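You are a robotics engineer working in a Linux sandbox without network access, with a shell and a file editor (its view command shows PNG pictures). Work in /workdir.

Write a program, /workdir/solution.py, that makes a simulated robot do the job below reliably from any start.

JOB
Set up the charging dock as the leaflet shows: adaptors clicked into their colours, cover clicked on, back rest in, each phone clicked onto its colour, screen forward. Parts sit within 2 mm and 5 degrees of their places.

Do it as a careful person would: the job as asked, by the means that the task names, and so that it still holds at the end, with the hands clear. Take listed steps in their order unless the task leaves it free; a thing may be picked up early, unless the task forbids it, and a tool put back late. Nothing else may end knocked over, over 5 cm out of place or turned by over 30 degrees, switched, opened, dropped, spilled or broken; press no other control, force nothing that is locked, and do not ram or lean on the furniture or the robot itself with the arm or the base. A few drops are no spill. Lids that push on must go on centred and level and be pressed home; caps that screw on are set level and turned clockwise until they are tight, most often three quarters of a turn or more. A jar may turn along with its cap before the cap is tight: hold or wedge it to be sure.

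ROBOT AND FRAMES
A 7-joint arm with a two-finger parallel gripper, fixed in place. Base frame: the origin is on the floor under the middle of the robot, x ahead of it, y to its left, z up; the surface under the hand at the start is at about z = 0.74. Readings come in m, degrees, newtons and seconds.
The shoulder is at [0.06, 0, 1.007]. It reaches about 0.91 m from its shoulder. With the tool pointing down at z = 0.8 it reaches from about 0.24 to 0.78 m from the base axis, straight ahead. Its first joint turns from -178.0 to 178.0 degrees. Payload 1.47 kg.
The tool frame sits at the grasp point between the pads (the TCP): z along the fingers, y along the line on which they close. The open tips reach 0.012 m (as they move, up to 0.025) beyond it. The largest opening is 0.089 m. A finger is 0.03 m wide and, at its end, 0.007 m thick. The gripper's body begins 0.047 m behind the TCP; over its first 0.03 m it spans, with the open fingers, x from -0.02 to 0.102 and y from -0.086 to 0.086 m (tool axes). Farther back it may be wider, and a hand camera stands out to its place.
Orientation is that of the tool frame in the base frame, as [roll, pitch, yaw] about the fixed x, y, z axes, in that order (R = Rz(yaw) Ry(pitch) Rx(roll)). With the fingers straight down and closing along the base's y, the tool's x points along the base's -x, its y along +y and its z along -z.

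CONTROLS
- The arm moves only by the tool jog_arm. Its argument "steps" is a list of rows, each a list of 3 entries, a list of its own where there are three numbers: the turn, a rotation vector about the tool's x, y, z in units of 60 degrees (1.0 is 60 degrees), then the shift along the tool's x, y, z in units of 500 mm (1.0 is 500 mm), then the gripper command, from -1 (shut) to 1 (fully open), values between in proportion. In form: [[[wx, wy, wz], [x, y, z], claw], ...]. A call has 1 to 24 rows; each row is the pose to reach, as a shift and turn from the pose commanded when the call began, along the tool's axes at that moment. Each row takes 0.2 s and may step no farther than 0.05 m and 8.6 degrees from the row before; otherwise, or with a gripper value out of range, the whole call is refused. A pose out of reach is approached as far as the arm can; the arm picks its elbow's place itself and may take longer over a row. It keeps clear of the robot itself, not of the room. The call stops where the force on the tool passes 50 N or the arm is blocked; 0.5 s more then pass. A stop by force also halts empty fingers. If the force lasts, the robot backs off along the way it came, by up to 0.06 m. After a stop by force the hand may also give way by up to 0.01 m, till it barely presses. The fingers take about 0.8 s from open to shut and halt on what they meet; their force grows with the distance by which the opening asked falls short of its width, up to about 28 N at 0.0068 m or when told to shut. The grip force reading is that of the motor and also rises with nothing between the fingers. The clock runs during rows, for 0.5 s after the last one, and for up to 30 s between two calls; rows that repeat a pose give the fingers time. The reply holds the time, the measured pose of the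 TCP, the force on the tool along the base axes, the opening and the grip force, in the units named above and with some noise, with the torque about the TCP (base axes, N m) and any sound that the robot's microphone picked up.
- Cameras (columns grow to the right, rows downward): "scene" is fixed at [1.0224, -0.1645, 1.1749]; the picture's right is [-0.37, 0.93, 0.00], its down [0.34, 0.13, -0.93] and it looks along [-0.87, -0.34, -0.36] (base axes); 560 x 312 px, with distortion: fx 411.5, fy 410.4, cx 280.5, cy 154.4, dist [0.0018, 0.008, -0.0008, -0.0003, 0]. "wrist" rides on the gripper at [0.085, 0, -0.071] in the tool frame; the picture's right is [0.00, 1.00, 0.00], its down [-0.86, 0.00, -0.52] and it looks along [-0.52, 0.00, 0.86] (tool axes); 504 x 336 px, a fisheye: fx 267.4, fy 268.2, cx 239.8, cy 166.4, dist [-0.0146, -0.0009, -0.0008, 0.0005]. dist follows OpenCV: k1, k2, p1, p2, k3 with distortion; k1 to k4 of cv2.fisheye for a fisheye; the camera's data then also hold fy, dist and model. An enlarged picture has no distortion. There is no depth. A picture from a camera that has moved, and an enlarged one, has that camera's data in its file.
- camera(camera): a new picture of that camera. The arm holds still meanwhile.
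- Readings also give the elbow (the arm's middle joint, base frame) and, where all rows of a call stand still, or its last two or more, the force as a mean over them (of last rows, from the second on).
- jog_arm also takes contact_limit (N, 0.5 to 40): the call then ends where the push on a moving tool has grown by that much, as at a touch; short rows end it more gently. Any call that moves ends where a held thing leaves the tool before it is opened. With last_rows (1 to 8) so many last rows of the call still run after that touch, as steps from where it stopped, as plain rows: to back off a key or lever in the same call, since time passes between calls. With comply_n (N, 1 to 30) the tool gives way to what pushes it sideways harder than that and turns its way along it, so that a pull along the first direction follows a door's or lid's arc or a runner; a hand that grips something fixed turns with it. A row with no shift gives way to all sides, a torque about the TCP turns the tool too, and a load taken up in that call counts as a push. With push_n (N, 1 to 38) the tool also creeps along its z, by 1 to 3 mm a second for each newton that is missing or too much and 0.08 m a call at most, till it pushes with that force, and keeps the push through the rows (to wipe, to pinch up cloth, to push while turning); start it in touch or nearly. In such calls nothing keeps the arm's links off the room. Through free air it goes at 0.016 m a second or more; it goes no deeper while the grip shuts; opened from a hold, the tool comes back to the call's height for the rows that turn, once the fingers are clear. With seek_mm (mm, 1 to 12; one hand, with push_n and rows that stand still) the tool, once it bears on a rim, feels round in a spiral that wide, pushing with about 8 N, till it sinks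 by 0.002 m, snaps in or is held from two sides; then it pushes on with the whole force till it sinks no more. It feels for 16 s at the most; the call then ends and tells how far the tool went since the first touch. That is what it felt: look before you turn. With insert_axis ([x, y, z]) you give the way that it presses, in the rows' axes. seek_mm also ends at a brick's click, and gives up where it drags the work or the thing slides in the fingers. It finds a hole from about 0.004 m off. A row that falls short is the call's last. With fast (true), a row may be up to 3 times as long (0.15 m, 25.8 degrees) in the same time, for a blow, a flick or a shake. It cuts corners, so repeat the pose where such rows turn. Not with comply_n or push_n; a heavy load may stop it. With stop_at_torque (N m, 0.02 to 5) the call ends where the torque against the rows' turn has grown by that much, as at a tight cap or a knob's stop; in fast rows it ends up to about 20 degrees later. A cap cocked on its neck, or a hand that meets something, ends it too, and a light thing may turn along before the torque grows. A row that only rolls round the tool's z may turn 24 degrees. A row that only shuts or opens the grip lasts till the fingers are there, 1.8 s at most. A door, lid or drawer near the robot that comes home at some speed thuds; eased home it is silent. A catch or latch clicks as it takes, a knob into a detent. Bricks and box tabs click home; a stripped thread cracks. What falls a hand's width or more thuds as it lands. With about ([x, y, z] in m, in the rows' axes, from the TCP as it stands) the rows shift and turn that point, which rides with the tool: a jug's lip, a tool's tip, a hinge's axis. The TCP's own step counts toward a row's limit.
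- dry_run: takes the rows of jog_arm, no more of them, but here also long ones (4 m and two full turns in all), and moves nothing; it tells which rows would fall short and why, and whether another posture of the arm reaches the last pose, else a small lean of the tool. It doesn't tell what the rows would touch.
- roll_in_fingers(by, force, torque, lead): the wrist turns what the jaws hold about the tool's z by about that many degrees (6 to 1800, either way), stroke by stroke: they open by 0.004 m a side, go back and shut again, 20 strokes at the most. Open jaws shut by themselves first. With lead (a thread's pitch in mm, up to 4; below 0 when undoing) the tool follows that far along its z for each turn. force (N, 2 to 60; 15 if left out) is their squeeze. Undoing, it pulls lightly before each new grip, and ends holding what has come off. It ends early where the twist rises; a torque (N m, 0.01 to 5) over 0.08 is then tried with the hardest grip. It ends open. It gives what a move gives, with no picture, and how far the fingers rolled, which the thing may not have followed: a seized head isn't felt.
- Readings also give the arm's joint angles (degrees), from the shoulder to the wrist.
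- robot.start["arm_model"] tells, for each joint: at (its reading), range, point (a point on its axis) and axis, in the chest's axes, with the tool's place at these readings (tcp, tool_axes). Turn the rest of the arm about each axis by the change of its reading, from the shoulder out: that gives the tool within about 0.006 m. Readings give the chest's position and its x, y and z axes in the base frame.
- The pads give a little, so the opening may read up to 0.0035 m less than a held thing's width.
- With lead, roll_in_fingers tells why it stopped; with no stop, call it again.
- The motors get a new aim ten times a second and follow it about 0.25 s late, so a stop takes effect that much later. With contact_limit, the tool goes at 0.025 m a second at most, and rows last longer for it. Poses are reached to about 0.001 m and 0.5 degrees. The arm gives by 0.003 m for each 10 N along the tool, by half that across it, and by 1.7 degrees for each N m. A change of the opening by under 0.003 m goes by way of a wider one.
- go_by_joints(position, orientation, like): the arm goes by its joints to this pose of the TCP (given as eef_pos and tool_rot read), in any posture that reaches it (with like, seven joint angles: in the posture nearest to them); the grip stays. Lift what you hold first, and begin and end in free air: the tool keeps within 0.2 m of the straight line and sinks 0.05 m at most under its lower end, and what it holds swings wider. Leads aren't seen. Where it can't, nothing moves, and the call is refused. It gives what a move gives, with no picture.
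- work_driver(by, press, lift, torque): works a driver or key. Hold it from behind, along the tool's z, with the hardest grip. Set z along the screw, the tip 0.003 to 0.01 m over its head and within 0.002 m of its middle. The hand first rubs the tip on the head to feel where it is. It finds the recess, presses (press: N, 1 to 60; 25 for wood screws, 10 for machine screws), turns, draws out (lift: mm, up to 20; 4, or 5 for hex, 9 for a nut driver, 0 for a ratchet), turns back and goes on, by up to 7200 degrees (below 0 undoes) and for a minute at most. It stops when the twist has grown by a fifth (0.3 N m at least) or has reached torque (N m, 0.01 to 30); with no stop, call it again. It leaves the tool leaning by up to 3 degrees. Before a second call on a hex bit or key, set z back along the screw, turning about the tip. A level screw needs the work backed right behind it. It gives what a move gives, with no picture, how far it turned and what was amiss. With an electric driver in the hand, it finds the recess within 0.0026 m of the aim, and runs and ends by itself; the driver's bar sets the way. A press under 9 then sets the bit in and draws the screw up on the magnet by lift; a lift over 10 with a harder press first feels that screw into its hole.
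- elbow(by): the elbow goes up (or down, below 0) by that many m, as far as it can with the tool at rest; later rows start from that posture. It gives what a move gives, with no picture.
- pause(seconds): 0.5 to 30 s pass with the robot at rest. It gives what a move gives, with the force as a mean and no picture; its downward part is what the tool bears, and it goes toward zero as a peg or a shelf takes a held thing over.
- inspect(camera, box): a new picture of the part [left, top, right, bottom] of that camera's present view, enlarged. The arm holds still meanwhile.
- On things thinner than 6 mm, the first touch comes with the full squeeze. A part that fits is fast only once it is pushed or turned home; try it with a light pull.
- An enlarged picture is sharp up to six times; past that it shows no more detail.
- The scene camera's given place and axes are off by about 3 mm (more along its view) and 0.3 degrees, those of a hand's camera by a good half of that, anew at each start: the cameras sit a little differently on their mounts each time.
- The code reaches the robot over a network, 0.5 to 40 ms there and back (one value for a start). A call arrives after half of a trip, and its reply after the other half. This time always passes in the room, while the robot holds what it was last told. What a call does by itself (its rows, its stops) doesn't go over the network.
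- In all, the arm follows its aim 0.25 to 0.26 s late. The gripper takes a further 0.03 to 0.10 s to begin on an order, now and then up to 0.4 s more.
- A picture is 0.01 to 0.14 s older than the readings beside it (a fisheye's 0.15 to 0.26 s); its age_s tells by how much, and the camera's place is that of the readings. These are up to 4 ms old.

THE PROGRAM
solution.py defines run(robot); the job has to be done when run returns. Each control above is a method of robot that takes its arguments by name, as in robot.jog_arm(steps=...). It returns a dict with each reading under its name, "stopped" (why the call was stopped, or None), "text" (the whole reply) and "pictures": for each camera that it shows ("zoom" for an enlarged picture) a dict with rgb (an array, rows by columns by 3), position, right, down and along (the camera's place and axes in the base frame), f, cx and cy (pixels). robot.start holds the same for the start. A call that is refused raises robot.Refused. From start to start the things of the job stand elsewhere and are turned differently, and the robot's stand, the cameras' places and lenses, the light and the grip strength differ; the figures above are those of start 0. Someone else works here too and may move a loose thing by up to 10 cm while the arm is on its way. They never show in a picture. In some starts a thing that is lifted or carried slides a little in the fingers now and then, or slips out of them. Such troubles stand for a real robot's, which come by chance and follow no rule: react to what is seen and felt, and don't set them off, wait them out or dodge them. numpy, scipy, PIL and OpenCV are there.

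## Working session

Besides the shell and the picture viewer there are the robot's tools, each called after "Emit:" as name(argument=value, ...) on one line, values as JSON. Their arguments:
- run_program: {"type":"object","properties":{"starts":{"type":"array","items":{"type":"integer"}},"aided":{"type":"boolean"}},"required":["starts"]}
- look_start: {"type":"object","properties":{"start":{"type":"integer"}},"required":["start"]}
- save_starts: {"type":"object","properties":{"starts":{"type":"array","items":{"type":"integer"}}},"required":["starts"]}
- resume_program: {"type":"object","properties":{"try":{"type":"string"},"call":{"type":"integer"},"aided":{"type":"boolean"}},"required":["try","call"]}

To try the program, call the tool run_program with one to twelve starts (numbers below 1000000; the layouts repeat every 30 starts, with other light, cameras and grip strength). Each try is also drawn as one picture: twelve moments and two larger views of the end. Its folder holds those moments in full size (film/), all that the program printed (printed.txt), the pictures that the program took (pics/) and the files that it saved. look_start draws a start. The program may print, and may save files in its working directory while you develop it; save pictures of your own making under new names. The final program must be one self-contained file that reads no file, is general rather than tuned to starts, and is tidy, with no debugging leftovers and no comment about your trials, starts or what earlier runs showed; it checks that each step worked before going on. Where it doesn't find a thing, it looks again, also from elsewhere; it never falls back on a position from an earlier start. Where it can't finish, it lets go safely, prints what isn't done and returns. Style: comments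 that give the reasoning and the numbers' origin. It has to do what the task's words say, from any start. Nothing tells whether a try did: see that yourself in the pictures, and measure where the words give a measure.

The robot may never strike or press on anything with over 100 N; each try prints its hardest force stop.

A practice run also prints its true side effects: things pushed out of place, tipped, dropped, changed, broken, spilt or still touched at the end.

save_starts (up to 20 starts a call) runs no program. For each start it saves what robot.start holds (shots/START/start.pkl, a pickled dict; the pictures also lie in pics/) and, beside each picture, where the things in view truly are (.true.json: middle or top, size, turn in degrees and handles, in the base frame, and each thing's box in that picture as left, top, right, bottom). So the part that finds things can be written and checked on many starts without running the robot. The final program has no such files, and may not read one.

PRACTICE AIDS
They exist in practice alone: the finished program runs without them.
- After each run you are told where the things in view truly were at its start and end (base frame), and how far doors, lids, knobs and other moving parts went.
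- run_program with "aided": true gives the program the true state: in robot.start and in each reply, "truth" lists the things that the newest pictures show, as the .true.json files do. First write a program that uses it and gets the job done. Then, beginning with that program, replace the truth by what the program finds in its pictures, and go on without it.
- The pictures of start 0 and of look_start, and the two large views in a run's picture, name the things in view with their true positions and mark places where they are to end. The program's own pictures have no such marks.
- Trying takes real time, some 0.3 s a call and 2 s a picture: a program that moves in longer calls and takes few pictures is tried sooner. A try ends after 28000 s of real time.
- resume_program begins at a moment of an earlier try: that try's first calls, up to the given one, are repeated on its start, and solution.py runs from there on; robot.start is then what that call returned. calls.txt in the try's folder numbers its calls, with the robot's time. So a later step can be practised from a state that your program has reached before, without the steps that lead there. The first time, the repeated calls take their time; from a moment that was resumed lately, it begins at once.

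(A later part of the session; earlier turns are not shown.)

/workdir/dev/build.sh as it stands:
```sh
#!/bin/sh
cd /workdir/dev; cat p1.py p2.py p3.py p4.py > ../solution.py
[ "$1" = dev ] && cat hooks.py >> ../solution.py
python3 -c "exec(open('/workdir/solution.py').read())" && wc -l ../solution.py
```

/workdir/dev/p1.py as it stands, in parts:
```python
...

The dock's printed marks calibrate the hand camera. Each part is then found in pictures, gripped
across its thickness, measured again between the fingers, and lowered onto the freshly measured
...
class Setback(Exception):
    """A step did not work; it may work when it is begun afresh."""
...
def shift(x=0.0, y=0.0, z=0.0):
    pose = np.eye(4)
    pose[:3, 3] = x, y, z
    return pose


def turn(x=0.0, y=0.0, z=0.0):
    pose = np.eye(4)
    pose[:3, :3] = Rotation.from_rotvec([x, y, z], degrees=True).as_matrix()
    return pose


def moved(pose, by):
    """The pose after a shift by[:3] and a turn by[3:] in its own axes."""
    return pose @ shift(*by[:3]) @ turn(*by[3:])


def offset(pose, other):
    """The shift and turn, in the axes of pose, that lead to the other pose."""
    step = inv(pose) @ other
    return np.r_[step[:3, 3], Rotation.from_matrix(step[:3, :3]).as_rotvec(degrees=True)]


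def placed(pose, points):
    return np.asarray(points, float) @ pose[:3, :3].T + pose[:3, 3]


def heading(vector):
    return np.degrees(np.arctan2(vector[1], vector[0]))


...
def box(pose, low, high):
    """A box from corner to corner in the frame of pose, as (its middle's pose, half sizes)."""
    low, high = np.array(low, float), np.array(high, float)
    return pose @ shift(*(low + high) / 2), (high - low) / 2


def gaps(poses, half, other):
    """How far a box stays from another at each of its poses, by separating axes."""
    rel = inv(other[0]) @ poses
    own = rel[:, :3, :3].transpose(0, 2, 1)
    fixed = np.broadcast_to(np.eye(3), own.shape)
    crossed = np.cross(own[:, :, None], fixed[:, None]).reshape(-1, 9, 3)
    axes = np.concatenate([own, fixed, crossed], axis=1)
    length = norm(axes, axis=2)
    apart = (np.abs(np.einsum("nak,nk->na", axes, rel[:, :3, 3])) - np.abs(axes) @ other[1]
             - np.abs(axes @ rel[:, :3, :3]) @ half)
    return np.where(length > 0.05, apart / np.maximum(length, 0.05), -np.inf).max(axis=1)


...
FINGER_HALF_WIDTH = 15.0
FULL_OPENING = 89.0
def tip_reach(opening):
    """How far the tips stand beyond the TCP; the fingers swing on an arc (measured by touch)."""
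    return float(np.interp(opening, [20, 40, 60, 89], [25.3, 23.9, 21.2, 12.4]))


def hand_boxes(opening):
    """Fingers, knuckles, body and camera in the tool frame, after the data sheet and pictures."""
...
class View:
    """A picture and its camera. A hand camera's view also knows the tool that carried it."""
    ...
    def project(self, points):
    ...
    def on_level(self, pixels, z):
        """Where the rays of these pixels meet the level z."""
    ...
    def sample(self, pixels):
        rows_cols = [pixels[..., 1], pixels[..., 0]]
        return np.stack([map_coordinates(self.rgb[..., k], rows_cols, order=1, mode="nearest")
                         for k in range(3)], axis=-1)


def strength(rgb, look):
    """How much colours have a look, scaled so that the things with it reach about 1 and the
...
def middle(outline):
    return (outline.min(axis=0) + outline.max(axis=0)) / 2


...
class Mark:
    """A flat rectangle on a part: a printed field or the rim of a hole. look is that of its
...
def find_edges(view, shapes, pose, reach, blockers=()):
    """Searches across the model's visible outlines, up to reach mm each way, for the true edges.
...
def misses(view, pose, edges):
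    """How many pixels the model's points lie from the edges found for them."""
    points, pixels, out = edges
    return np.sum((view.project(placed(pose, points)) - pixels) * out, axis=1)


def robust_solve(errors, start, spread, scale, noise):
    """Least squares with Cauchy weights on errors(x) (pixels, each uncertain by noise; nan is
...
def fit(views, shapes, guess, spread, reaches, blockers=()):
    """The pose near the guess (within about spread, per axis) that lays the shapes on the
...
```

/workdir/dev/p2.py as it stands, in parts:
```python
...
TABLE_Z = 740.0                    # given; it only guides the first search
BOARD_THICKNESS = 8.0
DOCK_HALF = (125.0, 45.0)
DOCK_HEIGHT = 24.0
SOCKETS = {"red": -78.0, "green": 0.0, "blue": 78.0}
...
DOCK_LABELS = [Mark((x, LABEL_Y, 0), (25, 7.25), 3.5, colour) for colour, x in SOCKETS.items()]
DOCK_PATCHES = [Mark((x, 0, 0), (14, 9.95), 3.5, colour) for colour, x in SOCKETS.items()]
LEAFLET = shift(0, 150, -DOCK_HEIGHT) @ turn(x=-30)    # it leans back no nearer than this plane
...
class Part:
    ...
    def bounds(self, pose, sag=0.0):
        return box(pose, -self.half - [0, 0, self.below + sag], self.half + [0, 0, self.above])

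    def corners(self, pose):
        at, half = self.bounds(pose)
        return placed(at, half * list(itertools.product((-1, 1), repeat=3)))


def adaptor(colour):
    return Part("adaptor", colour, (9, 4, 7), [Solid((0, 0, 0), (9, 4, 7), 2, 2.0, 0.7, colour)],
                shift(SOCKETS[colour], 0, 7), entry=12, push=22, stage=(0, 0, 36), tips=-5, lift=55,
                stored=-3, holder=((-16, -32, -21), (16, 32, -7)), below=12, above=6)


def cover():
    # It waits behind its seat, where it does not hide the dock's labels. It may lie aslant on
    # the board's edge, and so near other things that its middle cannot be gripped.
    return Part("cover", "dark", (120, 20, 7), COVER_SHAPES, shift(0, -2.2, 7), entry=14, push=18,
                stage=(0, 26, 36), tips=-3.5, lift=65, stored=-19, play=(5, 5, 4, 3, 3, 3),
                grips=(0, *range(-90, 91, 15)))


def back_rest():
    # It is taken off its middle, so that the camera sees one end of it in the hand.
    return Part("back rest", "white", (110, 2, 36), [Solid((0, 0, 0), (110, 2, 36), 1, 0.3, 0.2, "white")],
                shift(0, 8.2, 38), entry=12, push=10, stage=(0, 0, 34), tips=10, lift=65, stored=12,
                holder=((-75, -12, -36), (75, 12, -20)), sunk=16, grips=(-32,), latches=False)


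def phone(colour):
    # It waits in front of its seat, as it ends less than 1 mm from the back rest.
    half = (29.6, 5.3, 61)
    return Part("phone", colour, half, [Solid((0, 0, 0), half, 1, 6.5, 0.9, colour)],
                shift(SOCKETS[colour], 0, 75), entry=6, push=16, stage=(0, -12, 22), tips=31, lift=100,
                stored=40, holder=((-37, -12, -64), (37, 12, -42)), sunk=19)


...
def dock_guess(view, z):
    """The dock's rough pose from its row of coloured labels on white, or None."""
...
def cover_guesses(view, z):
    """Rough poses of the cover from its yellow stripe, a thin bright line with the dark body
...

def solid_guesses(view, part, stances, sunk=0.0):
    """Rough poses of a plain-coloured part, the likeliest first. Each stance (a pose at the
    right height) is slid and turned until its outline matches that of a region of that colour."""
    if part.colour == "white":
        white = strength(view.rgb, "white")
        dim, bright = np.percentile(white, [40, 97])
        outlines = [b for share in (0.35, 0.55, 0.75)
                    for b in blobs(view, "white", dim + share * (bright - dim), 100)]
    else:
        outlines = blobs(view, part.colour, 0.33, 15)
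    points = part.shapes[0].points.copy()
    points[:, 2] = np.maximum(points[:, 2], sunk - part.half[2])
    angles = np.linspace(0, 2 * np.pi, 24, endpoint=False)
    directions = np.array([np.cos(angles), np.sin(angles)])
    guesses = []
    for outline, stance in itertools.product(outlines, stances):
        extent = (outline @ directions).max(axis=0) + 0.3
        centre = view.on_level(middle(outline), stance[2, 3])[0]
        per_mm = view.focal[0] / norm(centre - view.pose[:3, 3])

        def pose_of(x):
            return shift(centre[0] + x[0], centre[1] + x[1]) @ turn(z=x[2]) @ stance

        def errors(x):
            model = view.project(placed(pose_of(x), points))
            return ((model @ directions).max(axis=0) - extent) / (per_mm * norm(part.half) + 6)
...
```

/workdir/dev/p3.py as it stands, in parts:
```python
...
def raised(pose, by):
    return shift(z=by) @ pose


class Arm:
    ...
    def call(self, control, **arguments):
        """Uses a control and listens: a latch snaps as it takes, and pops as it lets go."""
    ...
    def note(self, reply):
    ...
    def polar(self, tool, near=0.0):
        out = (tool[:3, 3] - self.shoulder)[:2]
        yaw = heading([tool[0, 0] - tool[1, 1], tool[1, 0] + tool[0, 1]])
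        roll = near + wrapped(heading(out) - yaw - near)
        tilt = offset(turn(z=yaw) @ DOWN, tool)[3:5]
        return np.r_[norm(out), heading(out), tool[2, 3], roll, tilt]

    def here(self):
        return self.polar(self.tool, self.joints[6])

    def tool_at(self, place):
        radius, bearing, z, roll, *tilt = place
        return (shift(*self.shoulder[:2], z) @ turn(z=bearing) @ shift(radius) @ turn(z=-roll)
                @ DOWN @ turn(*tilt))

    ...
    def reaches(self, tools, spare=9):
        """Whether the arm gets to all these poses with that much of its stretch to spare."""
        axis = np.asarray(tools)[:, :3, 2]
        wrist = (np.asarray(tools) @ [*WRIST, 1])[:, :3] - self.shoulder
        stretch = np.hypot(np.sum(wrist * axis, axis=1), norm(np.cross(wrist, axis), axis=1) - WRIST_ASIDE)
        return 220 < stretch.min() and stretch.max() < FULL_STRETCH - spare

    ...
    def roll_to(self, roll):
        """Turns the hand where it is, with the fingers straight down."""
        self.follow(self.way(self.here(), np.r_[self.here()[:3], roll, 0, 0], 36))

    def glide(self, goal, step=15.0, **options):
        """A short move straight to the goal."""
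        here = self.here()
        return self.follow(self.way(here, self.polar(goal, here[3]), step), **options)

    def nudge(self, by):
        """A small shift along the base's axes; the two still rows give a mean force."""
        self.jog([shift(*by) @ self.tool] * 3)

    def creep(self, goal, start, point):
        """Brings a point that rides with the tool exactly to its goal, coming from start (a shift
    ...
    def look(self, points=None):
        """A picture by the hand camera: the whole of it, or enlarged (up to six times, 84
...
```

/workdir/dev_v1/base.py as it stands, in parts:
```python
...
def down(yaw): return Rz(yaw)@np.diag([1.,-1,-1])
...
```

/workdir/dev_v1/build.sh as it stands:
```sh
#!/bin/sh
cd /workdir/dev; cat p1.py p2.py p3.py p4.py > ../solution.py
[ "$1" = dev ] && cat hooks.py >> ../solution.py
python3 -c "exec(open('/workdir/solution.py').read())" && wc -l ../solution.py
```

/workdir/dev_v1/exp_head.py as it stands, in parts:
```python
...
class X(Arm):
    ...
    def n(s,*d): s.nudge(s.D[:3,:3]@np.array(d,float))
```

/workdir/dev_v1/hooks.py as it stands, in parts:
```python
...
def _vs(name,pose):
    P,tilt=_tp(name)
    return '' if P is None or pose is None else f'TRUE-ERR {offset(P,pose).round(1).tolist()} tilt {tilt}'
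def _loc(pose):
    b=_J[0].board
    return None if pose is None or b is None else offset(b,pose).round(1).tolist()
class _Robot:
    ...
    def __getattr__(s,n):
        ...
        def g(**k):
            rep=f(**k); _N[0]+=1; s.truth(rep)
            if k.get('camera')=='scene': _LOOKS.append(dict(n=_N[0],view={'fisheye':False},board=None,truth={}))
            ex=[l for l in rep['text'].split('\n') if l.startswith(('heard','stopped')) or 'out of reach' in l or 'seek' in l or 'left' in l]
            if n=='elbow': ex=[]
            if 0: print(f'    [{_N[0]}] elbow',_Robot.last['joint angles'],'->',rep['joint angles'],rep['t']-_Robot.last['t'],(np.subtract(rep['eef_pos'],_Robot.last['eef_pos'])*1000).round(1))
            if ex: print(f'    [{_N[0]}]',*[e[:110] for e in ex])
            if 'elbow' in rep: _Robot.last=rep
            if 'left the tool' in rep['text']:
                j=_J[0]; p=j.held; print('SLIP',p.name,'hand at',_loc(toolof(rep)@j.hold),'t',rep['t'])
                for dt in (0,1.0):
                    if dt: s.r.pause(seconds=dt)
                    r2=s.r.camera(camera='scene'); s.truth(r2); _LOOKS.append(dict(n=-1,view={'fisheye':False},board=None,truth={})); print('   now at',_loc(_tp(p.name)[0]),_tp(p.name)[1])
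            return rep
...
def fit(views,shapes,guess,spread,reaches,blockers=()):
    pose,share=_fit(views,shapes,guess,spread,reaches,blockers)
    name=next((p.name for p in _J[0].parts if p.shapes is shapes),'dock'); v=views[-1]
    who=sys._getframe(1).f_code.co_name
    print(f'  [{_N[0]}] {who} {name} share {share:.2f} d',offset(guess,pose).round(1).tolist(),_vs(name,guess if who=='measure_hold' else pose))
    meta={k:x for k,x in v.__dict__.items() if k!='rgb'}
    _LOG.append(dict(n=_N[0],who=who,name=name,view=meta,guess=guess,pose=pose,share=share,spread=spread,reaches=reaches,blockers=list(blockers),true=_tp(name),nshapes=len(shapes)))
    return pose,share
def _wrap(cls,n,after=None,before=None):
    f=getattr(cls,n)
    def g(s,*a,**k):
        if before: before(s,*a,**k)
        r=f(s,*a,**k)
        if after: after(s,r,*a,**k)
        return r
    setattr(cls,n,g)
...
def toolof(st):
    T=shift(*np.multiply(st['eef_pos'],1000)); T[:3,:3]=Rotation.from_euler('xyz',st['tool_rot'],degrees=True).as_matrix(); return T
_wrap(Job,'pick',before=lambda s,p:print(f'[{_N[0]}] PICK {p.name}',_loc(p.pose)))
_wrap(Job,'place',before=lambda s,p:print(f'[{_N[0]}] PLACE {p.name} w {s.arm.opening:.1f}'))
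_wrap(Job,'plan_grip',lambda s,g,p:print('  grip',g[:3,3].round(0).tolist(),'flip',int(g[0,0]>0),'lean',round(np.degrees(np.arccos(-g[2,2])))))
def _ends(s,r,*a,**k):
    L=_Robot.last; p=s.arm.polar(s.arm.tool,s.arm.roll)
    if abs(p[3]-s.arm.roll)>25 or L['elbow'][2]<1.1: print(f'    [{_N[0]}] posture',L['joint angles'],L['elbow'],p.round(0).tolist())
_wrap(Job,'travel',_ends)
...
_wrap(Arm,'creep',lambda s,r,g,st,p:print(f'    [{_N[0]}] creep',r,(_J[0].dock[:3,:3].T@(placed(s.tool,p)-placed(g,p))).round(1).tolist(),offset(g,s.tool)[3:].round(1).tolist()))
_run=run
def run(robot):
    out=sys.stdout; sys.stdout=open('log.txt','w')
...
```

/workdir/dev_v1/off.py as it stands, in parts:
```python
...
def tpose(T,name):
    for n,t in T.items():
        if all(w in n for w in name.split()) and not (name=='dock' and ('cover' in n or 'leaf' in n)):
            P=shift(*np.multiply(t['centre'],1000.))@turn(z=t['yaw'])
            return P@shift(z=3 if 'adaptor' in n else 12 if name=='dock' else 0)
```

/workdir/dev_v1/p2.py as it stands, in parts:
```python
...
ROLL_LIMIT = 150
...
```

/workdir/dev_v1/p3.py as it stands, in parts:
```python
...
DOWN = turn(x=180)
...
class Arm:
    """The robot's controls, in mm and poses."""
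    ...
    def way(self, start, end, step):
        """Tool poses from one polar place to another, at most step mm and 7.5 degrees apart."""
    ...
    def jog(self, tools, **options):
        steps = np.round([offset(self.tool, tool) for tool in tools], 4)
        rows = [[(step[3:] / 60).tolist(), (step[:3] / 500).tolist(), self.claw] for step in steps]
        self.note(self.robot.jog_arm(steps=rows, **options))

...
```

```bash
cd /workdir; cat > dev/p4.py <<'E'


# ---------------------------------------------------------------------------- the workplace

MARGIN = 11.0                      # room left on fast ways: rough places, cut corners, the arm's lag
SLIDE = 12.0                       # how far a carried part may slide down in the fingers unnoticed


class Bench:
    """What is known of the workplace, and the ways of finding it out and moving about in it."""

    def __init__(self, arm):
        self.arm = arm
        self.adaptors = [adaptor(colour) for colour in SOCKETS]
        self.cover, self.back_rest = cover(), back_rest()
        # The camera mostly rides on the red side, so that side stays free for longest.
        self.phones = [phone(colour) for colour in reversed(SOCKETS)]
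        self.parts = [*self.adaptors, self.cover, self.back_rest, *self.phones]
        self.calibrated = False
        self.dock = None
        self.board = None          # the dock's frame as it first stood; the holders stay there
        self.held = None           # the part in the hand
        self.hold = None           # its pose in the tool's frame

    def where(self, part):
        if part is self.held:
            return self.arm.tool @ self.hold
        return self.dock @ part.seat if part.fitted else part.pose

    def bodies(self, *without):
        return [part.bounds(self.where(part)) for part in self.parts
                if part not in without and self.where(part) is not None]

    def obstacles(self, without=None):
        # A missing part may stand anywhere, so the table counts as that much higher.
        table = max([-DOCK_HEIGHT - BOARD_THICKNESS] + [
            part.stored + part.half[2] + part.above for part in self.parts if self.where(part) is None])
        return [box(self.board, (-2000, -2000, -500), (2000, 2000, table)),
                box(self.board @ LEAFLET, (-220, 0, 0), (220, 150, 330)),
                box(self.dock, (-DOCK_HALF[0], -DOCK_HALF[1], -DOCK_HEIGHT), (*DOCK_HALF, 0)),
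                *(box(part.home, *part.holder) for part in self.parts
                  if part.home is not None and part.holder),
                *self.bodies(without, self.held)]

    def clearance(self, tools, opening=None, without=None, sag=SLIDE):
        """The least gap between the hand, with what it holds, and the room at these poses."""
        moving = hand_boxes(self.arm.opening if opening is None else opening)
        if self.held:
            moving.append(self.held.bounds(self.hold, sag))
        poses = np.concatenate([np.asarray(tools) @ at for at, _ in moving])
        halves = np.repeat([half for _, half in moving], len(tools), axis=0)
        return min(gaps(poses, halves, thing).min() for thing in self.obstacles(without))

    def clear_above(self, place):
        """The lowest polar place straight above this one that is well clear of the room."""
        places = [place + [0, 0, rise, 0, 0, 0] for rise in range(0, 250, 5)]
        return next((p for p in places if self.clearance([self.arm.tool_at(p)]) > MARGIN + 1), places[-1])

    def route(self, goal):
        """The legs of the lowest free way to the goal, or None: straight up, across, straight
        down. Where the arm is too short for that, the way across is drawn in toward it."""
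        arm = self.arm
        start, end = arm.here(), arm.polar(goal)
        if abs(end[3]) > ROLL_LIMIT or not arm.reaches([goal], 7):
            return None
        out, over = self.clear_above(start), self.clear_above(end)
        if self.clearance(arm.way(over, end, 10), sag=0) < 2:
            return None
        detours = itertools.product(range(0, 320, 20), (0, 50, 100, 160))
        for rise, inward in sorted(detours, key=lambda detour: detour[0] + detour[1] / 3):
            level = min(out[2], over[2]) + rise
            high = [np.r_[p[0] - inward, p[1], max(p[2], level), p[3:]] for p in (out, over)]
            stops = [out, *high, over]
            across = np.vstack([arm.way(a, b, 10) for a, b in zip(stops, stops[1:])])
            if arm.reaches(across, 5) and self.clearance(across) > MARGIN:
                stops = [start, *high, end] if inward == 0 else [start, *stops, end]
                return [arm.way(a, b, 36) for a, b in zip(stops, stops[1:]) if norm(b - a) > 0.5]
        return None

    def travel(self, *goals):
        """Goes to the first of the goals to which there is a free way."""
        legs = next((legs for legs in map(self.route, goals) if legs is not None), None)
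        if legs is None:
            raise Setback("there is no free way")
        for leg in legs:
            if not self.arm.follow(leg):
                raise Setback("the arm was stopped on its way")
            if self.clearance([self.arm.tool]) > MARGIN:
                self.arm.untwist()

    def aim(self, target, distance, yaw, lean):
        """Points the hand camera at the target, with the hand turned by yaw from the dock; a
        lean of 31 degrees makes it look straight down. Where that is too far, the hand swings
        about the target toward the shoulder."""
        tool = turn(z=heading(self.dock[:, 0]) + yaw) @ DOWN @ turn(y=lean)
        tool = shift(*(target - placed(tool @ self.arm.mount, (0, 0, distance)))) @ tool
        pivot = shift(*target) @ turn(z=heading(target - self.arm.shoulder))
        self.travel(*(raised(pivot @ turn(y=-swing) @ inv(pivot) @ tool, rise)
                      for swing in range(0, 46, 5) for rise in (0, 25, 50)))

    # ------------------------------------------------------------------------ the dock

    def dock_marks(self):
        """The labels, and the patches that nothing covers yet."""
        return DOCK_LABELS + [patch for patch, part in zip(DOCK_PATCHES, self.adaptors)
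                              if not part.fitted]

    def look_at_dock(self):
        return self.arm.look(placed(self.dock, np.vstack([m.points for m in self.dock_marks()])))

    def measure_dock(self, reaches=(3, 1.5, 0.7)):
        """Renews the dock's place from a picture; tells whether it was seen there."""
        height = 0.2 if self.calibrated else 5
        pose, share = fit([self.look_at_dock()], self.dock_marks(), self.dock,
                          [4, 4, height, 0.05, 0.05, 2], reaches, self.bodies())
        if share > 0.55:
            self.dock = shift(*pose[:2, 3], self.dock[2, 3]) @ turn(z=heading(pose[:, 0]))
        return share > 0.55

    def spot_dock(self):
        """The dock's rough pose. Walls may stand close by, so the hand only turns where it is."""
        arm, z = self.arm, TABLE_Z + BOARD_THICKNESS + DOCK_HEIGHT
        guess = dock_guess(View(arm.call("camera", camera="scene")["pictures"]["scene"]), z)
        for roll in (np.clip(arm.here()[3], -120, 120), 110, 55, 0, -55, -110):
            arm.roll_to(roll)
            arm.untwist()
            guess = dock_guess(arm.look(), z) if guess is None else guess
            if guess is not None:
                self.dock = self.board = guess
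                return
        raise Setback("the dock is not to be seen")

    def find_dock(self):
        """Looks for the dock from above, around where it was last seen."""
        around = self.dock
        for x, y in ((0, -30), (-80, -100), (80, -100)):
            self.aim(placed(around, (x, y, 0)), 330, 180, 20)
            guess = dock_guess(self.arm.look(), around[2, 3])
            if guess is not None:
                self.dock = guess
                if self.measure_dock((8, 5, 3, 1.5, 0.7)):
                    return
                self.dock = around
        raise Setback("the dock is not to be seen")

    def calibrate(self):
        """The camera sits some 2 mm off its given place. Three views of the dock's marks with
        the hand turned and leant differently tell that error apart from the dock's own place."""
        self.spot_dock()
        self.find_dock()
        arm, marks, views = self.arm, self.dock_marks(), []
        for yaw, lean in ((180, 31), (90, 0), (0, 10)):
            self.aim(placed(self.dock, (0, -15, 0)), 255, yaw, lean)
            views.append(self.look_at_dock())

        def errors(by):
            for view in views:
                view.mount = moved(arm.mount, by[:6])
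            return np.concatenate([misses(view, moved(self.dock, by[6:]), found)
                                   for view, found in zip(views, edges)])

        x = np.zeros(12)
        for reach in (6, 4, 2, 1, 0.6):
            edges = [find_edges(view, marks, moved(self.dock, x[6:]), reach) for view in views]
            x = robust_solve(errors, x, [3, 3, 3, 0.3, 0.3, 0.3, 9, 9, 9, 0.02, 0.02, 3], reach, 1.3)
            on_edge = np.mean(np.abs(errors(x)) < 1)
        if on_edge < 0.75:
            raise Setback("the views of the dock disagree")
        arm.mount = moved(arm.mount, x[:6])
        self.dock = self.board = moved(self.dock, x[6:])
        self.calibrated = True

    # ------------------------------------------------------------------------ the loose parts

    def guesses(self, view, part):
        """Rough poses that the picture suggests for a part, off the dock and the leaflet."""
        z = self.board[2, 3] + part.stored
        if part is self.cover:
            poses = cover_guesses(view, z + part.half[2])
        else:
            # These parts look alike both ways round, but for a phone's screen (see find_screens).
            poses = [pose @ turn(z=180 * (pose[:, 0] @ self.board[:, 0] < 0))
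                     for pose in solid_guesses(view, part, shift(z=z))]
        return [pose for pose in poses
                if np.any(np.abs(offset(self.dock, pose)[:2]) > DOCK_HALF)
                and offset(self.board, pose)[1] < LEAFLET[1, 3]
                and norm(offset(self.board, pose)[:2]) < 520]

    def stances(self, part, guess):
        """A part that has left its holder stands on the board or on the table: the guess, slid
        to each of these along the line on which it was seen."""
        if part.holder is None or part.home is None or norm(offset(part.home, guess)[:2]) < 4:
            return [guess]
        on_board = self.board[2, 3] - DOCK_HEIGHT + part.below + part.half[2]
        ray = guess[:3, 3] - part.eye
        return [shift(*ray * (z - guess[2, 3]) / ray[2]) @ guess
                for z in (on_board, on_board - BOARD_THICKNESS)]

    def measure(self, part, guess, reaches):
        """Renews a part's pose from an enlarged picture; it is missing if not near the guess."""
        view = self.arm.look(part.corners(guess))
        blockers = self.bodies(part) + ([box(guess, *part.holder)] if part.sunk else [])
        pose, share = max((fit([view], part.shapes, stance, part.play, reaches, blockers)
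                           for stance in self.stances(part, guess)), key=lambda result: result[1])
        part.pose, part.eye = (pose if share > 0.45 else None), view.pose[:3, 3]

    def survey(self, wanted):
        """Looks down on the room round the dock, and from further places while a part is missing."""
        wanted = [part for part in wanted if part.pose is None]
        for x, y, yaw in ((-130, -55, 90), (150, -55, 90), (0, -200, 90), (-260, 20, 180),
                          (240, -130, 180), (-220, -180, 90), (0, 50, 180)):
            missing = [part for part in wanted if part.pose is None]
            if not missing:
                break
            self.aim(placed(self.board, (x, y, 0)), 330, yaw, 25)
            self.arm.open_to(FULL_OPENING)
            view = self.arm.look()
            for part in missing:
                for guess in self.guesses(view, part)[:3]:
                    if part.pose is None:
                        part.eye = view.pose[:3, 3]
                        self.measure(part, guess, (8, 4, 2, 1))
                part.home = part.pose if part.home is None else part.home
        self.find_screens([part for part in wanted if part in self.phones and part.pose is not None])

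    def find_screens(self, phones):
        """Looks at the phones from the front: a screen is dark, a back has the case's colour."""
        if phones:
            centre = np.mean([part.pose[:3, 3] for part in phones], axis=0)
            self.aim(centre - 170 * self.board[:3, 1], 280, 90, 31)
            view = self.arm.look()
        for part in phones:
            face = [(x, -part.half[1], z) for x in (-16, 0, 16) for z in (0, 12, 24, 36)]
            colours = view.sample(view.project(placed(part.pose, face)))
            if np.median(strength(colours, part.colour)) > 0.6:
                part.pose = part.pose @ turn(z=180)


# ---------------------------------------------------------------------------- the job

TRIES = 6
LIGHT_PUSH = 7.0                   # clearly a touch, yet too little to drag the loose dock


class Job(Bench):

    def plan_grip(self, part):
        """The plainest grip (the tool in the part's frame) that is free and within reach both
        where the part lies and at its seat. Far places need the wrist leant toward the robot."""
        arm, seat = self.arm, self.dock @ part.seat
        choices = itertools.product((0, 180), (0, 10, 20, 25, 30, 35), part.grips)
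        for flip, lean, along in sorted(choices, key=lambda c: c[0] / 20 + c[1] + abs(c[2]) / 2):
            # A leant finger is moved over so that its low corner still lies on the part.
            tips = part.tips + FINGER_HALF_WIDTH * np.sin(np.radians(lean))
            grip = (turn(z=flip) @ shift(along - lean / 5, 0, tips) @ turn(z=180) @ DOWN
                    @ turn(y=lean) @ shift(z=-tip_reach(part.thickness)))
            tools = [raised(pose @ grip, rise) for pose in (self.where(part), seat)
                     for rise in np.linspace(0, part.lift, 4)]
            if (arm.reaches(tools) and all(abs(arm.polar(tool)[3]) < ROLL_LIMIT - 2 for tool in tools)
                    and self.clearance(tools, part.opening, part) > 0.8):
                return grip
        raise Setback("there is no free grip")

    def grasp(self, part):
        """Shuts the fingers on a part, after a last look at it from just above."""
        arm = self.arm
        grip = self.plan_grip(part)
        arm.open_to(part.opening)
        self.travel(raised(self.where(part) @ grip, part.hover))
        if not part.fitted:
            self.measure(part, part.pose, (5, 3, 1.5, 0.7))
        pose = self.where(part)
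        if pose is None:
            raise Setback("it is not where it was")

        arm.glide(raised(pose @ grip, part.hover - 10))
        if not arm.creep(pose @ grip, (0, 0, 10), (0, 0, tip_reach(part.thickness))):
            raise Setback("the fingers met something")
        arm.open_to(0)
        # The pads have centred and squared it; what is left of the arm's error stays in the hold.
        error = offset(inv(grip), inv(arm.tool) @ pose)
        self.held, self.hold = part, moved(inv(grip), error * [1, 0, 1, 0, 1, 0])
        self.check_hold()

    def check_hold(self):
        """The opening tells whether the part is still there; soft pads may read 3.5 mm less."""
        part = self.held
        if not -min(3.5, part.thickness / 2) < self.arm.opening - part.thickness < 1.5:
            self.held = part.pose = None
            self.arm.open_to(part.opening)
            raise Setback("it is not between the fingers")

    def measure_hold(self):
        """Looks whether the part has slid in the fingers. The camera sees it poorly there, so
        only clear changes count."""
        part, pose = self.held, self.where(self.held)
        view = self.arm.look(part.corners(pose))
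        self.check_hold()
        fits = [fit([view], part.shapes, raised(pose, -slide), [1, 0.2, 1.5, 0.2, 1, 0.2], (2, 1, 0.6))
                for slide in range(0, 19, 3)]
        seen, share = max(fits, key=lambda result: result[1])
        if share > 0.55:
            change = offset(pose, seen)
            clear = np.abs(change) > [1.8, np.inf, 2, np.inf, 1.5, np.inf]
            self.hold = moved(self.hold, change * clear)

    def push_home(self, unloaded, found=False):
        """Lowers the held part in small steps that give way to side forces; tells whether it went
        home. Unless the seat is known to be found, the whole push is used only well inside it."""
        arm, part = self.arm, self.held
        seat_z = (self.dock @ part.seat)[2, 3]
        for _ in range(25):
            self.check_hold()
            load, height = arm.force - unloaded, self.where(part)[2, 3] - seat_z
            home = arm.sound == "snap" if part.latches else height < part.entry / 2
            inside = found or height < part.entry - 2
            if home:
                enough = LIGHT_PUSH if part.latches else 3.0
            else:
                enough = part.push if inside else LIGHT_PUSH
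            if load[2] > enough or height < -6:
                break
            # The arm gives by 0.15 mm for each newton across it; the readings are good to 1 N.
            arm.nudge((*0.3 * (load[:2] - np.clip(load[:2], -1, 1)), -2.5))
        # The push is eased to 4 N, so that the hand does not spring down as it lets go. A pull,
        # though, would undo the click.
        arm.nudge((0, 0, 0.45 * (load[2] - 4)))
        return home

    def insert(self, part, attempt):
        arm = self.arm
        self.travel(self.dock @ shift(*part.stage) @ part.seat @ inv(self.hold))
        self.measure_hold()
        if not self.measure_dock():
            self.find_dock()
            raise Setback("the dock was not where it had been")

        # A later attempt lines up higher, in case the part hangs lower than it was seen to.
        height = part.entry + (3 if attempt == 0 else 3 + SLIDE)
        goal = self.dock @ part.seat @ inv(self.hold)
        foot = placed(self.hold, (0, 0, -part.half[2] - part.below))
        # A phone comes from the front, so as not to brush the back rest.
        forward = -self.dock[:3, 1] * (part in self.phones)
        if not arm.creep(shift(*0.3 * forward) @ raised(goal, height), 4 * forward + (0, 0, 10), foot):
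            raise Setback("it met something over its seat")
        arm.nudge((0, 0, 0))
        unloaded, arm.sound = arm.force, None
        arm.glide(raised(arm.tool, -height - 1), 2, contact_limit=3)
        if self.push_home(unloaded):
            return
        # Missing the seat once may be chance; if it happens again, the hand feels for it.
        if attempt > 0:
            arm.jog([arm.tool] * 2, push_n=LIGHT_PUSH + 1, seek_mm=3, insert_axis=(-arm.tool[2, :3]).tolist())
            arm.glide(shift(*placed(arm.tool, foot) - placed(goal, foot)) @ goal, 2)
            if self.push_home(unloaded, found=True):
                return
        raise Setback("it did not go home")

    def let_go(self):
        arm, part = self.arm, self.held
        part.pose, self.held = self.where(part), None
        arm.open_to(part.opening)
        arm.glide(raised(arm.tool, part.hover))

    def install(self, part, attempt):
        if self.held:
            self.arm.rest()
            self.check_hold()
        else:
            self.survey([part])
            if part.pose is None:
                raise Setback("it is not to be seen")
            self.grasp(part)
        self.arm.glide(raised(self.arm.tool, part.sunk + 12), 8)
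        self.insert(part, attempt)
        part.fitted = True
        self.let_go()

    def mend(self, kind):
        """A pop tells that a latch has let go, but not which. The parts of this kind are pushed
        home again, the last one first, until one snaps."""
        for part in reversed(self.parts):
            if self.arm.sound == "pop" and part.fitted and part.kind == kind:
                self.grasp(part)
                self.arm.nudge((0, 0, 0))
                self.push_home(self.arm.force)
                self.let_go()
        if self.arm.sound == "pop":
            raise Setback("a latch has let go")

    def lean_of_rest(self):
        """How far the back rest's top stands behind its place. Seen from just behind its plane,
        its white rear edge shows against the dark cover."""
        rest = self.back_rest
        rear = Mark((0, 0, rest.half[2]), rest.half[:2], 5, "white", "+y")
        self.aim(placed(self.dock @ rest.seat, (0, 4, rest.half[2])), 220, 180, 25)
        if not self.measure_dock():
            self.find_dock()
            raise Setback("the dock was not where it had been")
        seat = self.dock @ rest.seat
        view = self.arm.look(placed(seat, rear.points))
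        pixels = find_edges(view, [rear], seat @ shift(y=2), 3.2, self.bodies(rest))[1]
        pixels = pixels[np.isfinite(pixels[:, 0])]
        if len(pixels) < 15:
            raise Setback("it is not to be seen")
        return np.median(placed(inv(seat), view.on_level(pixels, seat[2, 3] + rest.half[2]))[:, 1]) - rest.half[1]

    def set_rest_upright(self):
        """The back rest is loose in its slot. Brushed by a phone, it tips back by 3 degrees and
        stays so, with its middle 2 mm off. The shut fingers then bring its top forward from
        behind, till it falls upright by itself."""
        arm, rest = self.arm, self.back_rest
        if self.lean_of_rest() < 2.3:
            return
        arm.open_to(0)
        # The finger's edge comes between two phones, 6 mm under the top; the hand leans back.
        edge = (-FINGER_HALF_WIDTH, 0, tip_reach(0))
        tool = (self.dock @ rest.seat @ shift(-39, rest.half[1], rest.half[2] - 6) @ turn(z=90) @ DOWN
                @ turn(y=-10) @ inv(shift(*edge)))
        back = self.dock[:3, 1]
        self.travel(shift(*12 * back) @ tool)
        arm.creep(shift(*1.3 * back) @ tool, 8 * back, edge)
        arm.glide(shift(*12 * back) @ tool)
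        raise Setback("it leant back")

    def persist(self, name, step):
        """Repeats a step, which is told the number of its attempt, until it works."""
        for attempt in range(TRIES):
            try:
                return step(attempt)
            except Setback as setback:
                print(f"{name}, attempt {attempt + 1}: {setback}")
        raise Setback(f"{name}: no success in {TRIES} attempts")

    def work(self):
        self.persist("dock", lambda _: self.calibrate())
        self.persist("survey", lambda _: self.survey(self.parts))
        for part in self.parts:
            self.persist(part.name, lambda attempt: self.install(part, attempt))
            self.persist(part.name, lambda _: self.mend(part.kind))
        self.persist(self.back_rest.name, lambda _: self.set_rest_upright())
        self.persist("phones", lambda _: self.mend("phone"))

    def withdraw(self):
        """Sets down what the hand holds where it came from, and lifts the hand clear."""
        arm, part = self.arm, self.held
        if part:
            if not part.fitted:
                self.travel(raised(part.pose @ inv(self.hold), part.lift))
                arm.glide(raised(arm.tool, -part.lift - 2), 2, contact_limit=3)
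            self.let_go()
        if self.dock is not None:
            arm.glide(arm.tool_at(self.clear_above(arm.here())))


def run(robot):
    job = Job(Arm(robot))
    try:
        job.work()
    except Setback as setback:
        print(f"Gave up. {setback}")
        print("Not fitted:", ", ".join(part.name for part in job.parts if not part.fitted) or "nothing")
    try:
        job.withdraw()
    except Setback as setback:
        print(f"The hand could not withdraw: {setback}")
E
python3 - <<'E'
s=open('/workdir/dev/p1.py').read()
s=s.replace('''def gaps(poses, half, other):
    """How far a box stays from another at each of its poses, by separating axes."""''','''def gaps(poses, halves, other):
    """How far each of these boxes stays from the other one, by separating axes."""''')
s=s.replace('''             - np.abs(axes @ rel[:, :3, :3]) @ half)''','''             - np.einsum("nak,nk->na", np.abs(axes @ rel[:, :3, :3]), halves))''')
open('/workdir/dev/p1.py','w').write(s)
s=open('/workdir/dev/p2.py').read()
s=s.replace('''def solid_guesses(view, part, stances, sunk=0.0):
    """Rough poses of a plain-coloured part, the likeliest first. Each stance (a pose at the
    right height) is slid and turned until its outline matches that of a region of that colour."""''','''def solid_guesses(view, part, z):
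    """Rough poses of an upright, plain-coloured part with its middle at the height z, the
    likeliest first. It is slid and turned until its outline matches a region of that colour."""''')
s=s.replace("np.maximum(points[:, 2], sunk - part.half[2])","np.maximum(points[:, 2], part.sunk - part.half[2])")
s=s.replace("for outline, stance in itertools.product(outlines, stances):","for outline in outlines:")
s=s.replace("view.on_level(middle(outline), stance[2, 3])[0]","view.on_level(middle(outline), z)[0]")
s=s.replace("return shift(centre[0] + x[0], centre[1] + x[1]) @ turn(z=x[2]) @ stance","return shift(centre[0] + x[0], centre[1] + x[1], z) @ turn(z=x[2])")
open('/workdir/dev/p2.py','w').write(s)
s=open('/workdir/dev/p4.py').read()
s=s.replace("solid_guesses(view, part, shift(z=z))","solid_guesses(view, part, z)")
open('/workdir/dev/p4.py','w').write(s)
E
cat > dev/plan.py <<'E'
# offline planner test with a teleporting arm
exec(open('/workdir/dev/off.py').read())
import multiprocessing as mp
def truth(k):
    T={}
    for f in glob.glob(f'/workdir/shots/{k}/**/*.true.json',recursive=True):
        d=json.load(open(f)); d=d if isinstance(d,list) else d.get('things',d)
        for t in d: T[t['name']]=t
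    return T
class Fake(Arm):
    def __init__(s,st):
        s.note(st); s.shoulder=np.multiply(st['chest position'],1000)+[60,0,0]; s.lens=st['pictures']['wrist']; s.mount=inv(s.tool)@View(s.lens).given; s.legs=0
    def follow(s,tools,**o):
        for t in tools:
            st=offset(s.tool,t); assert norm(st[:3])<50 and norm(st[3:])<8.6,st
            s.tool=t; s.joints[6]=s.polar(t,s.joints[6])[3]
        s.legs+=1; return True
    def untwist(s): pass
    def open_to(s,o): s.opening=o
HOME={'red adaptor':(-215,50),'green adaptor':(-215,-70),'blue adaptor':(-215,-10),'white back rest':(0,98),'blue phone':(232,-10),'green phone':(195,-88),'red phone':(269,68)}
def one(k):
    st=pickle.load(open(f'/workdir/shots/{k}/start.pkl','rb')); T=truth(k); a=Fake(st); j=Job(a); out=[]; t0=time.time()
    D=tpose(T,'dock'); j.dock=j.board=D
    def tr(tag,f):
        try: return f()
        except Setback as e: out.append(f'FAIL {tag}: {e}')
    a.roll_to(np.clip(a.here()[3],-120,120))
    tr('find',lambda:j.aim(placed(D,(0,-30,0)),330,180,20))
    for yaw,lean in ((180,31),(90,0),(0,10)): tr('cal',lambda:j.aim(placed(D,(0,-15,0)),255,yaw,lean))
    for x,y,yaw in ((-130,-55,90),(150,-55,90),(0,-200,90),(-260,20,180),(240,-130,180),(-220,-180,90),(0,50,180)): tr(f'sv{x}',lambda:j.aim(placed(D,(x,y,0)),330,yaw,25))
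    for p in j.parts:
        p.pose=p.home=D@shift(*HOME[p.name],p.stored) if p.name in HOME else tpose(T,'cover')
    c=np.mean([p.pose[:3,3] for p in j.phones],axis=0); tr('screens',lambda:j.aim(c-170*D[:3,1],280,90,31))
    for p in j.parts:
        if p.pose is None: out.append('no cover truth'); p.fitted=True; continue
        g=tr(p.name,lambda:j.plan_grip(p))
        if g is None: p.fitted=True; continue
        lean=round(np.degrees(np.arccos(-g[2,2])))
        if lean or g[0,0]>0: out.append(f'{p.name[:1]}{p.kind[:2]}:{lean}{"f"*int(g[0,0]>0)}')
        a.opening=p.opening; tr('hover '+p.name,lambda:j.travel(raised(p.pose@g,p.hover)))
        sv=a.tool.copy(),a.joints.copy(),p.pose; p.pose=None
        tr('lost '+p.name,lambda:j.aim(placed(D,(-130,-55,0)),330,90,25)); a.tool,a.joints,p.pose=sv
        a.glide(p.pose@g); a.opening=p.thickness; j.held,j.hold=p,inv(g); a.glide(raised(a.tool,p.sunk+12))
        tr('stage '+p.name,lambda:j.travel(D@shift(*p.stage)@p.seat@g))
        sv=a.tool.copy(),a.joints.copy(); tr('finddock '+p.name,lambda:j.aim(placed(D,(0,-30,0)),330,180,20)); tr('back '+p.name,lambda:j.travel(raised(p.pose@g,p.lift))); a.tool,a.joints=sv
        a.glide(D@p.seat@g); p.fitted=True; j.let_go()
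    tr('final',lambda:j.aim(placed(D@j.back_rest.seat,(0,4,36)),220,180,25)); e=placed(inv(D)@a.tool@a.mount,(0,0,0))
    if abs(e[1]-12.2)>1: out.append(f'eye {e.round(0)}')
    j.lean_of_rest=lambda:4; a.creep=lambda *x:True
    try: j.set_rest_upright()
    except Setback as e:
        if 'leant' not in str(e): out.append(f'FAIL upright {e}')
    return f'{k} {time.time()-t0:.0f}s legs {a.legs} '+' | '.join(out)
if __name__=='__main__':
    with mp.Pool(6) as P:
        for l in P.imap(one,[int(x) for x in sys.argv[1:]] or range(30)): print(l)
E
nproc; OMP_NUM_THREADS=1 python3 dev/plan.py
```

```text
2
0 6s legs 133 rad:30 | bad:10 | wba:0f | FAIL upright there is no free way
1 8s legs 133 rad:20 | FAIL upright there is no free waymultiprocessing.pool.RemoteTraceback: 
"""
Traceback (most recent call last):
  File "/workdir/dev/plan.py", line 28, in one
    tr('find',lambda:j.aim(placed(D,(0,-30,0)),330,180,20))
    ~~^^^^^^^^^^^^^^^^^^^^^^^^^^^^^^^^^^^^^^^^^^^^^^^^^^^^^
  File "/workdir/dev/plan.py", line 25, in tr
    try: return f()
                ~^^
  File "/workdir/dev/plan.py", line 28, in <lambda>
    tr('find',lambda:j.aim(placed(D,(0,-30,0)),330,180,20))
                           ~~~~~~^^^^^^^^^^^^^
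  File "<string>", line 53, in placed
TypeError: 'NoneType' object is not subscriptable
"""

The above exception was the direct cause of the following exception:

Traceback (most recent call last):
  File "/workdir/dev/plan.py", line 56, in <module>
    for l in P.imap(one,[int(x) for x in sys.argv[1:]] or range(30)): print(l)
             ~~~~~~^^^^^^^^^^^^^^^^^^^^^^^^^^^^^^^^^^^^^^^^^^^^^^^^^
TypeError: 'NoneType' object is not subscriptable
```

```bash
cd /workdir; python3 - <<'E'
s=open('/workdir/dev/p4.py').read()
a=s.index("        # The finger's edge comes between two phones"); b=s.index("        arm.creep(shift(*1.3 * back)")
s=s[:a]+'''        # The finger's edge comes between two phones, 6 mm under the top. The hand leans back as
        # far as the arm's length allows, which keeps its knuckles off the phones.
        edge, back = (-FINGER_HALF_WIDTH, 0, tip_reach(0)), self.dock[:3, 1]
        tools = [self.dock @ rest.seat @ shift(x, rest.half[1], rest.half[2] - 6) @ turn(z=90) @ DOWN
                 @ turn(y=-lean) @ inv(shift(*edge)) for lean in (10, 6, 2) for x in (-39, 39)]
        tool = next((tool for tool in tools if self.route(shift(*12 * back) @ tool)), tools[-1])
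        self.travel(shift(*12 * back) @ tool)
'''+s[b:]
open('/workdir/dev/p4.py','w').write(s)
s=open('/workdir/dev/plan.py').read()
s=s.replace("D=tpose(T,'dock'); j.dock","D=tpose(T,'dock')\n    if D is None:\n        D=next((tpose(T,n.replace('white ',''))@shift(-h[0],-h[1]) for n,h in HOME.items() if tpose(T,n.replace('white ','')) is not None),None)\n        if D is None: return f'{k} no truth'\n        D[2,3]=772\n    j.dock")
s=s.replace("mp.Pool(6)","mp.Pool(2)")
open('/workdir/dev/plan.py','w').write(s)
E
OMP_NUM_THREADS=1 python3 dev/plan.py
```

```text
0 2s legs 136 rad:30 | bad:10 | wba:0f
1 3s legs 136 rad:20
2 2s legs 137 
3 2s legs 133 
4 2s legs 134 rad:20
5 2s legs 134 
6 3s legs 138 rad:20 | wba:0f
7 2s legs 133 rad:10
8 3s legs 142 
9 2s legs 134 rad:20
10 3s legs 135 rad:20
11 2s legs 138 rad:30 | bad:10 | wba:0f
12 4s legs 134 rad:25 | bad:10 | wba:20
13 3s legs 134 rad:20
14 2s legs 138 rad:10
15 3s legs 134 rad:20 | dco:0f
16 2s legs 135 rad:10
17 3s legs 132 rad:25 | bad:10 | dco:0f | wba:20
18 2s legs 131 rad:10
19 3s legs 134 rad:25 | bad:10 | wba:20
20 2s legs 135 rad:20
21 2s legs 136 rad:20
22 2s legs 135 rad:10
23 2s legs 135 
24 2s legs 136 rad:20
25 3s legs 132 rad:10 | dco:25
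26 2s legs 134 rad:30 | bad:10 | wba:0f
27 2s legs 135 dco:0f
28 4s legs 140 rad:20
29 2s legs 136 rad:20
```

```bash
cd /workdir; python3 - <<'E'
s=open('dev/hooks.py').read()
s=s.replace("""    who=sys._getframe(1).f_code.co_name
    print(f'  [{_N[0]}] {who} {name} share {share:.2f} d',offset(guess,pose).round(1).tolist(),_vs(name,guess if who=='measure_hold' else pose))
""","""    who=sys._getframe(1).f_code.co_name
    if who=='<genexpr>': who='measure'
    if who!='measure_hold': print(f'  [{_N[0]}] {who} {name} share {share:.2f} d',offset(guess,pose).round(1).tolist(),_vs(name,pose))
""")
s=s.replace("_wrap(Job,'pick',before","_wrap(Job,'grasp',before").replace("_wrap(Job,'place',before=lambda s,p:","_wrap(Job,'insert',before=lambda s,p,k:")
s=s.replace("p=s.arm.polar(s.arm.tool,s.arm.roll)\n    if abs(p[3]-s.arm.roll)>25 or L['elbow'][2]<1.1:","p=s.arm.here()\n    if abs(p[3]-s.arm.joints[6])>30 or abs(s.arm.joints[2])>30:")
s=s.replace("_run=run\n","""_H=[None]
def _mh(s,r):
    p=s.held; es=[e for e in _LOG if e['n']==_N[0]]; old=s.arm.tool@_H[0]; b=max(es,key=lambda e:e['share'])
    print(f'  [{_N[0]}] hold {p.name}',[round(float(e['share']),2) for e in es],'best',offset(old,b['pose']).round(1).tolist(),'used',offset(_H[0],s.hold).round(1).tolist(),_vs(p.name,s.where(p)))
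_wrap(Job,'measure_hold',_mh,lambda s:_H.__setitem__(0,s.hold))
_wrap(Job,'lean_of_rest',lambda s,r:print(f'[{_N[0]}] lean {r:.1f}',_vs('back rest',s.dock@s.back_rest.seat)) or print(f'lean {r:.1f}'))
def _fs(s,r,ps):
    if ps:
        v=View.__new__(View); v.__dict__.update(_V[0].__dict__)
        print(f'[{_N[0]}] screens',[(round(float(np.median(strength(v.sample(v.project(placed(p.pose,[(x,-5.3,z) for x in (-16,0,16) for z in (0,12,24,36)]))),p.colour))),2),round(_loc(p.pose)[5])) for p in ps])
_V=[None]; _wrap(Arm,'look',lambda s,v,*a:_V.__setitem__(0,v)); _wrap(Job,'find_screens',_fs)
_run=run
""")
s=s.replace("if n=='elbow': ex=[]","if n=='go_by_joints': print(f'    [{_N[0]}] untwist',_Robot.last['joint angles'] if hasattr(_Robot,'last') else '','->',rep['joint angles'])")
s=s.replace("print('SLIP',p.name,'hand at',_loc(toolof(rep)@j.hold),'t',rep['t'])","print('SLIP',p.name,'hand at',_loc(toolof(rep)@j.hold),'call',_N[0])")
s=s.replace("for dt in (0,1.0):","for dt in (0,):").replace("r2=s.r.camera(camera='scene');","r2=s.r.camera(camera='scene'); _N[0]+=1;")
open('dev/hooks.py','w').write(s)
E
sh dev/build.sh dev
```

```text
1253 ../solution.py
```

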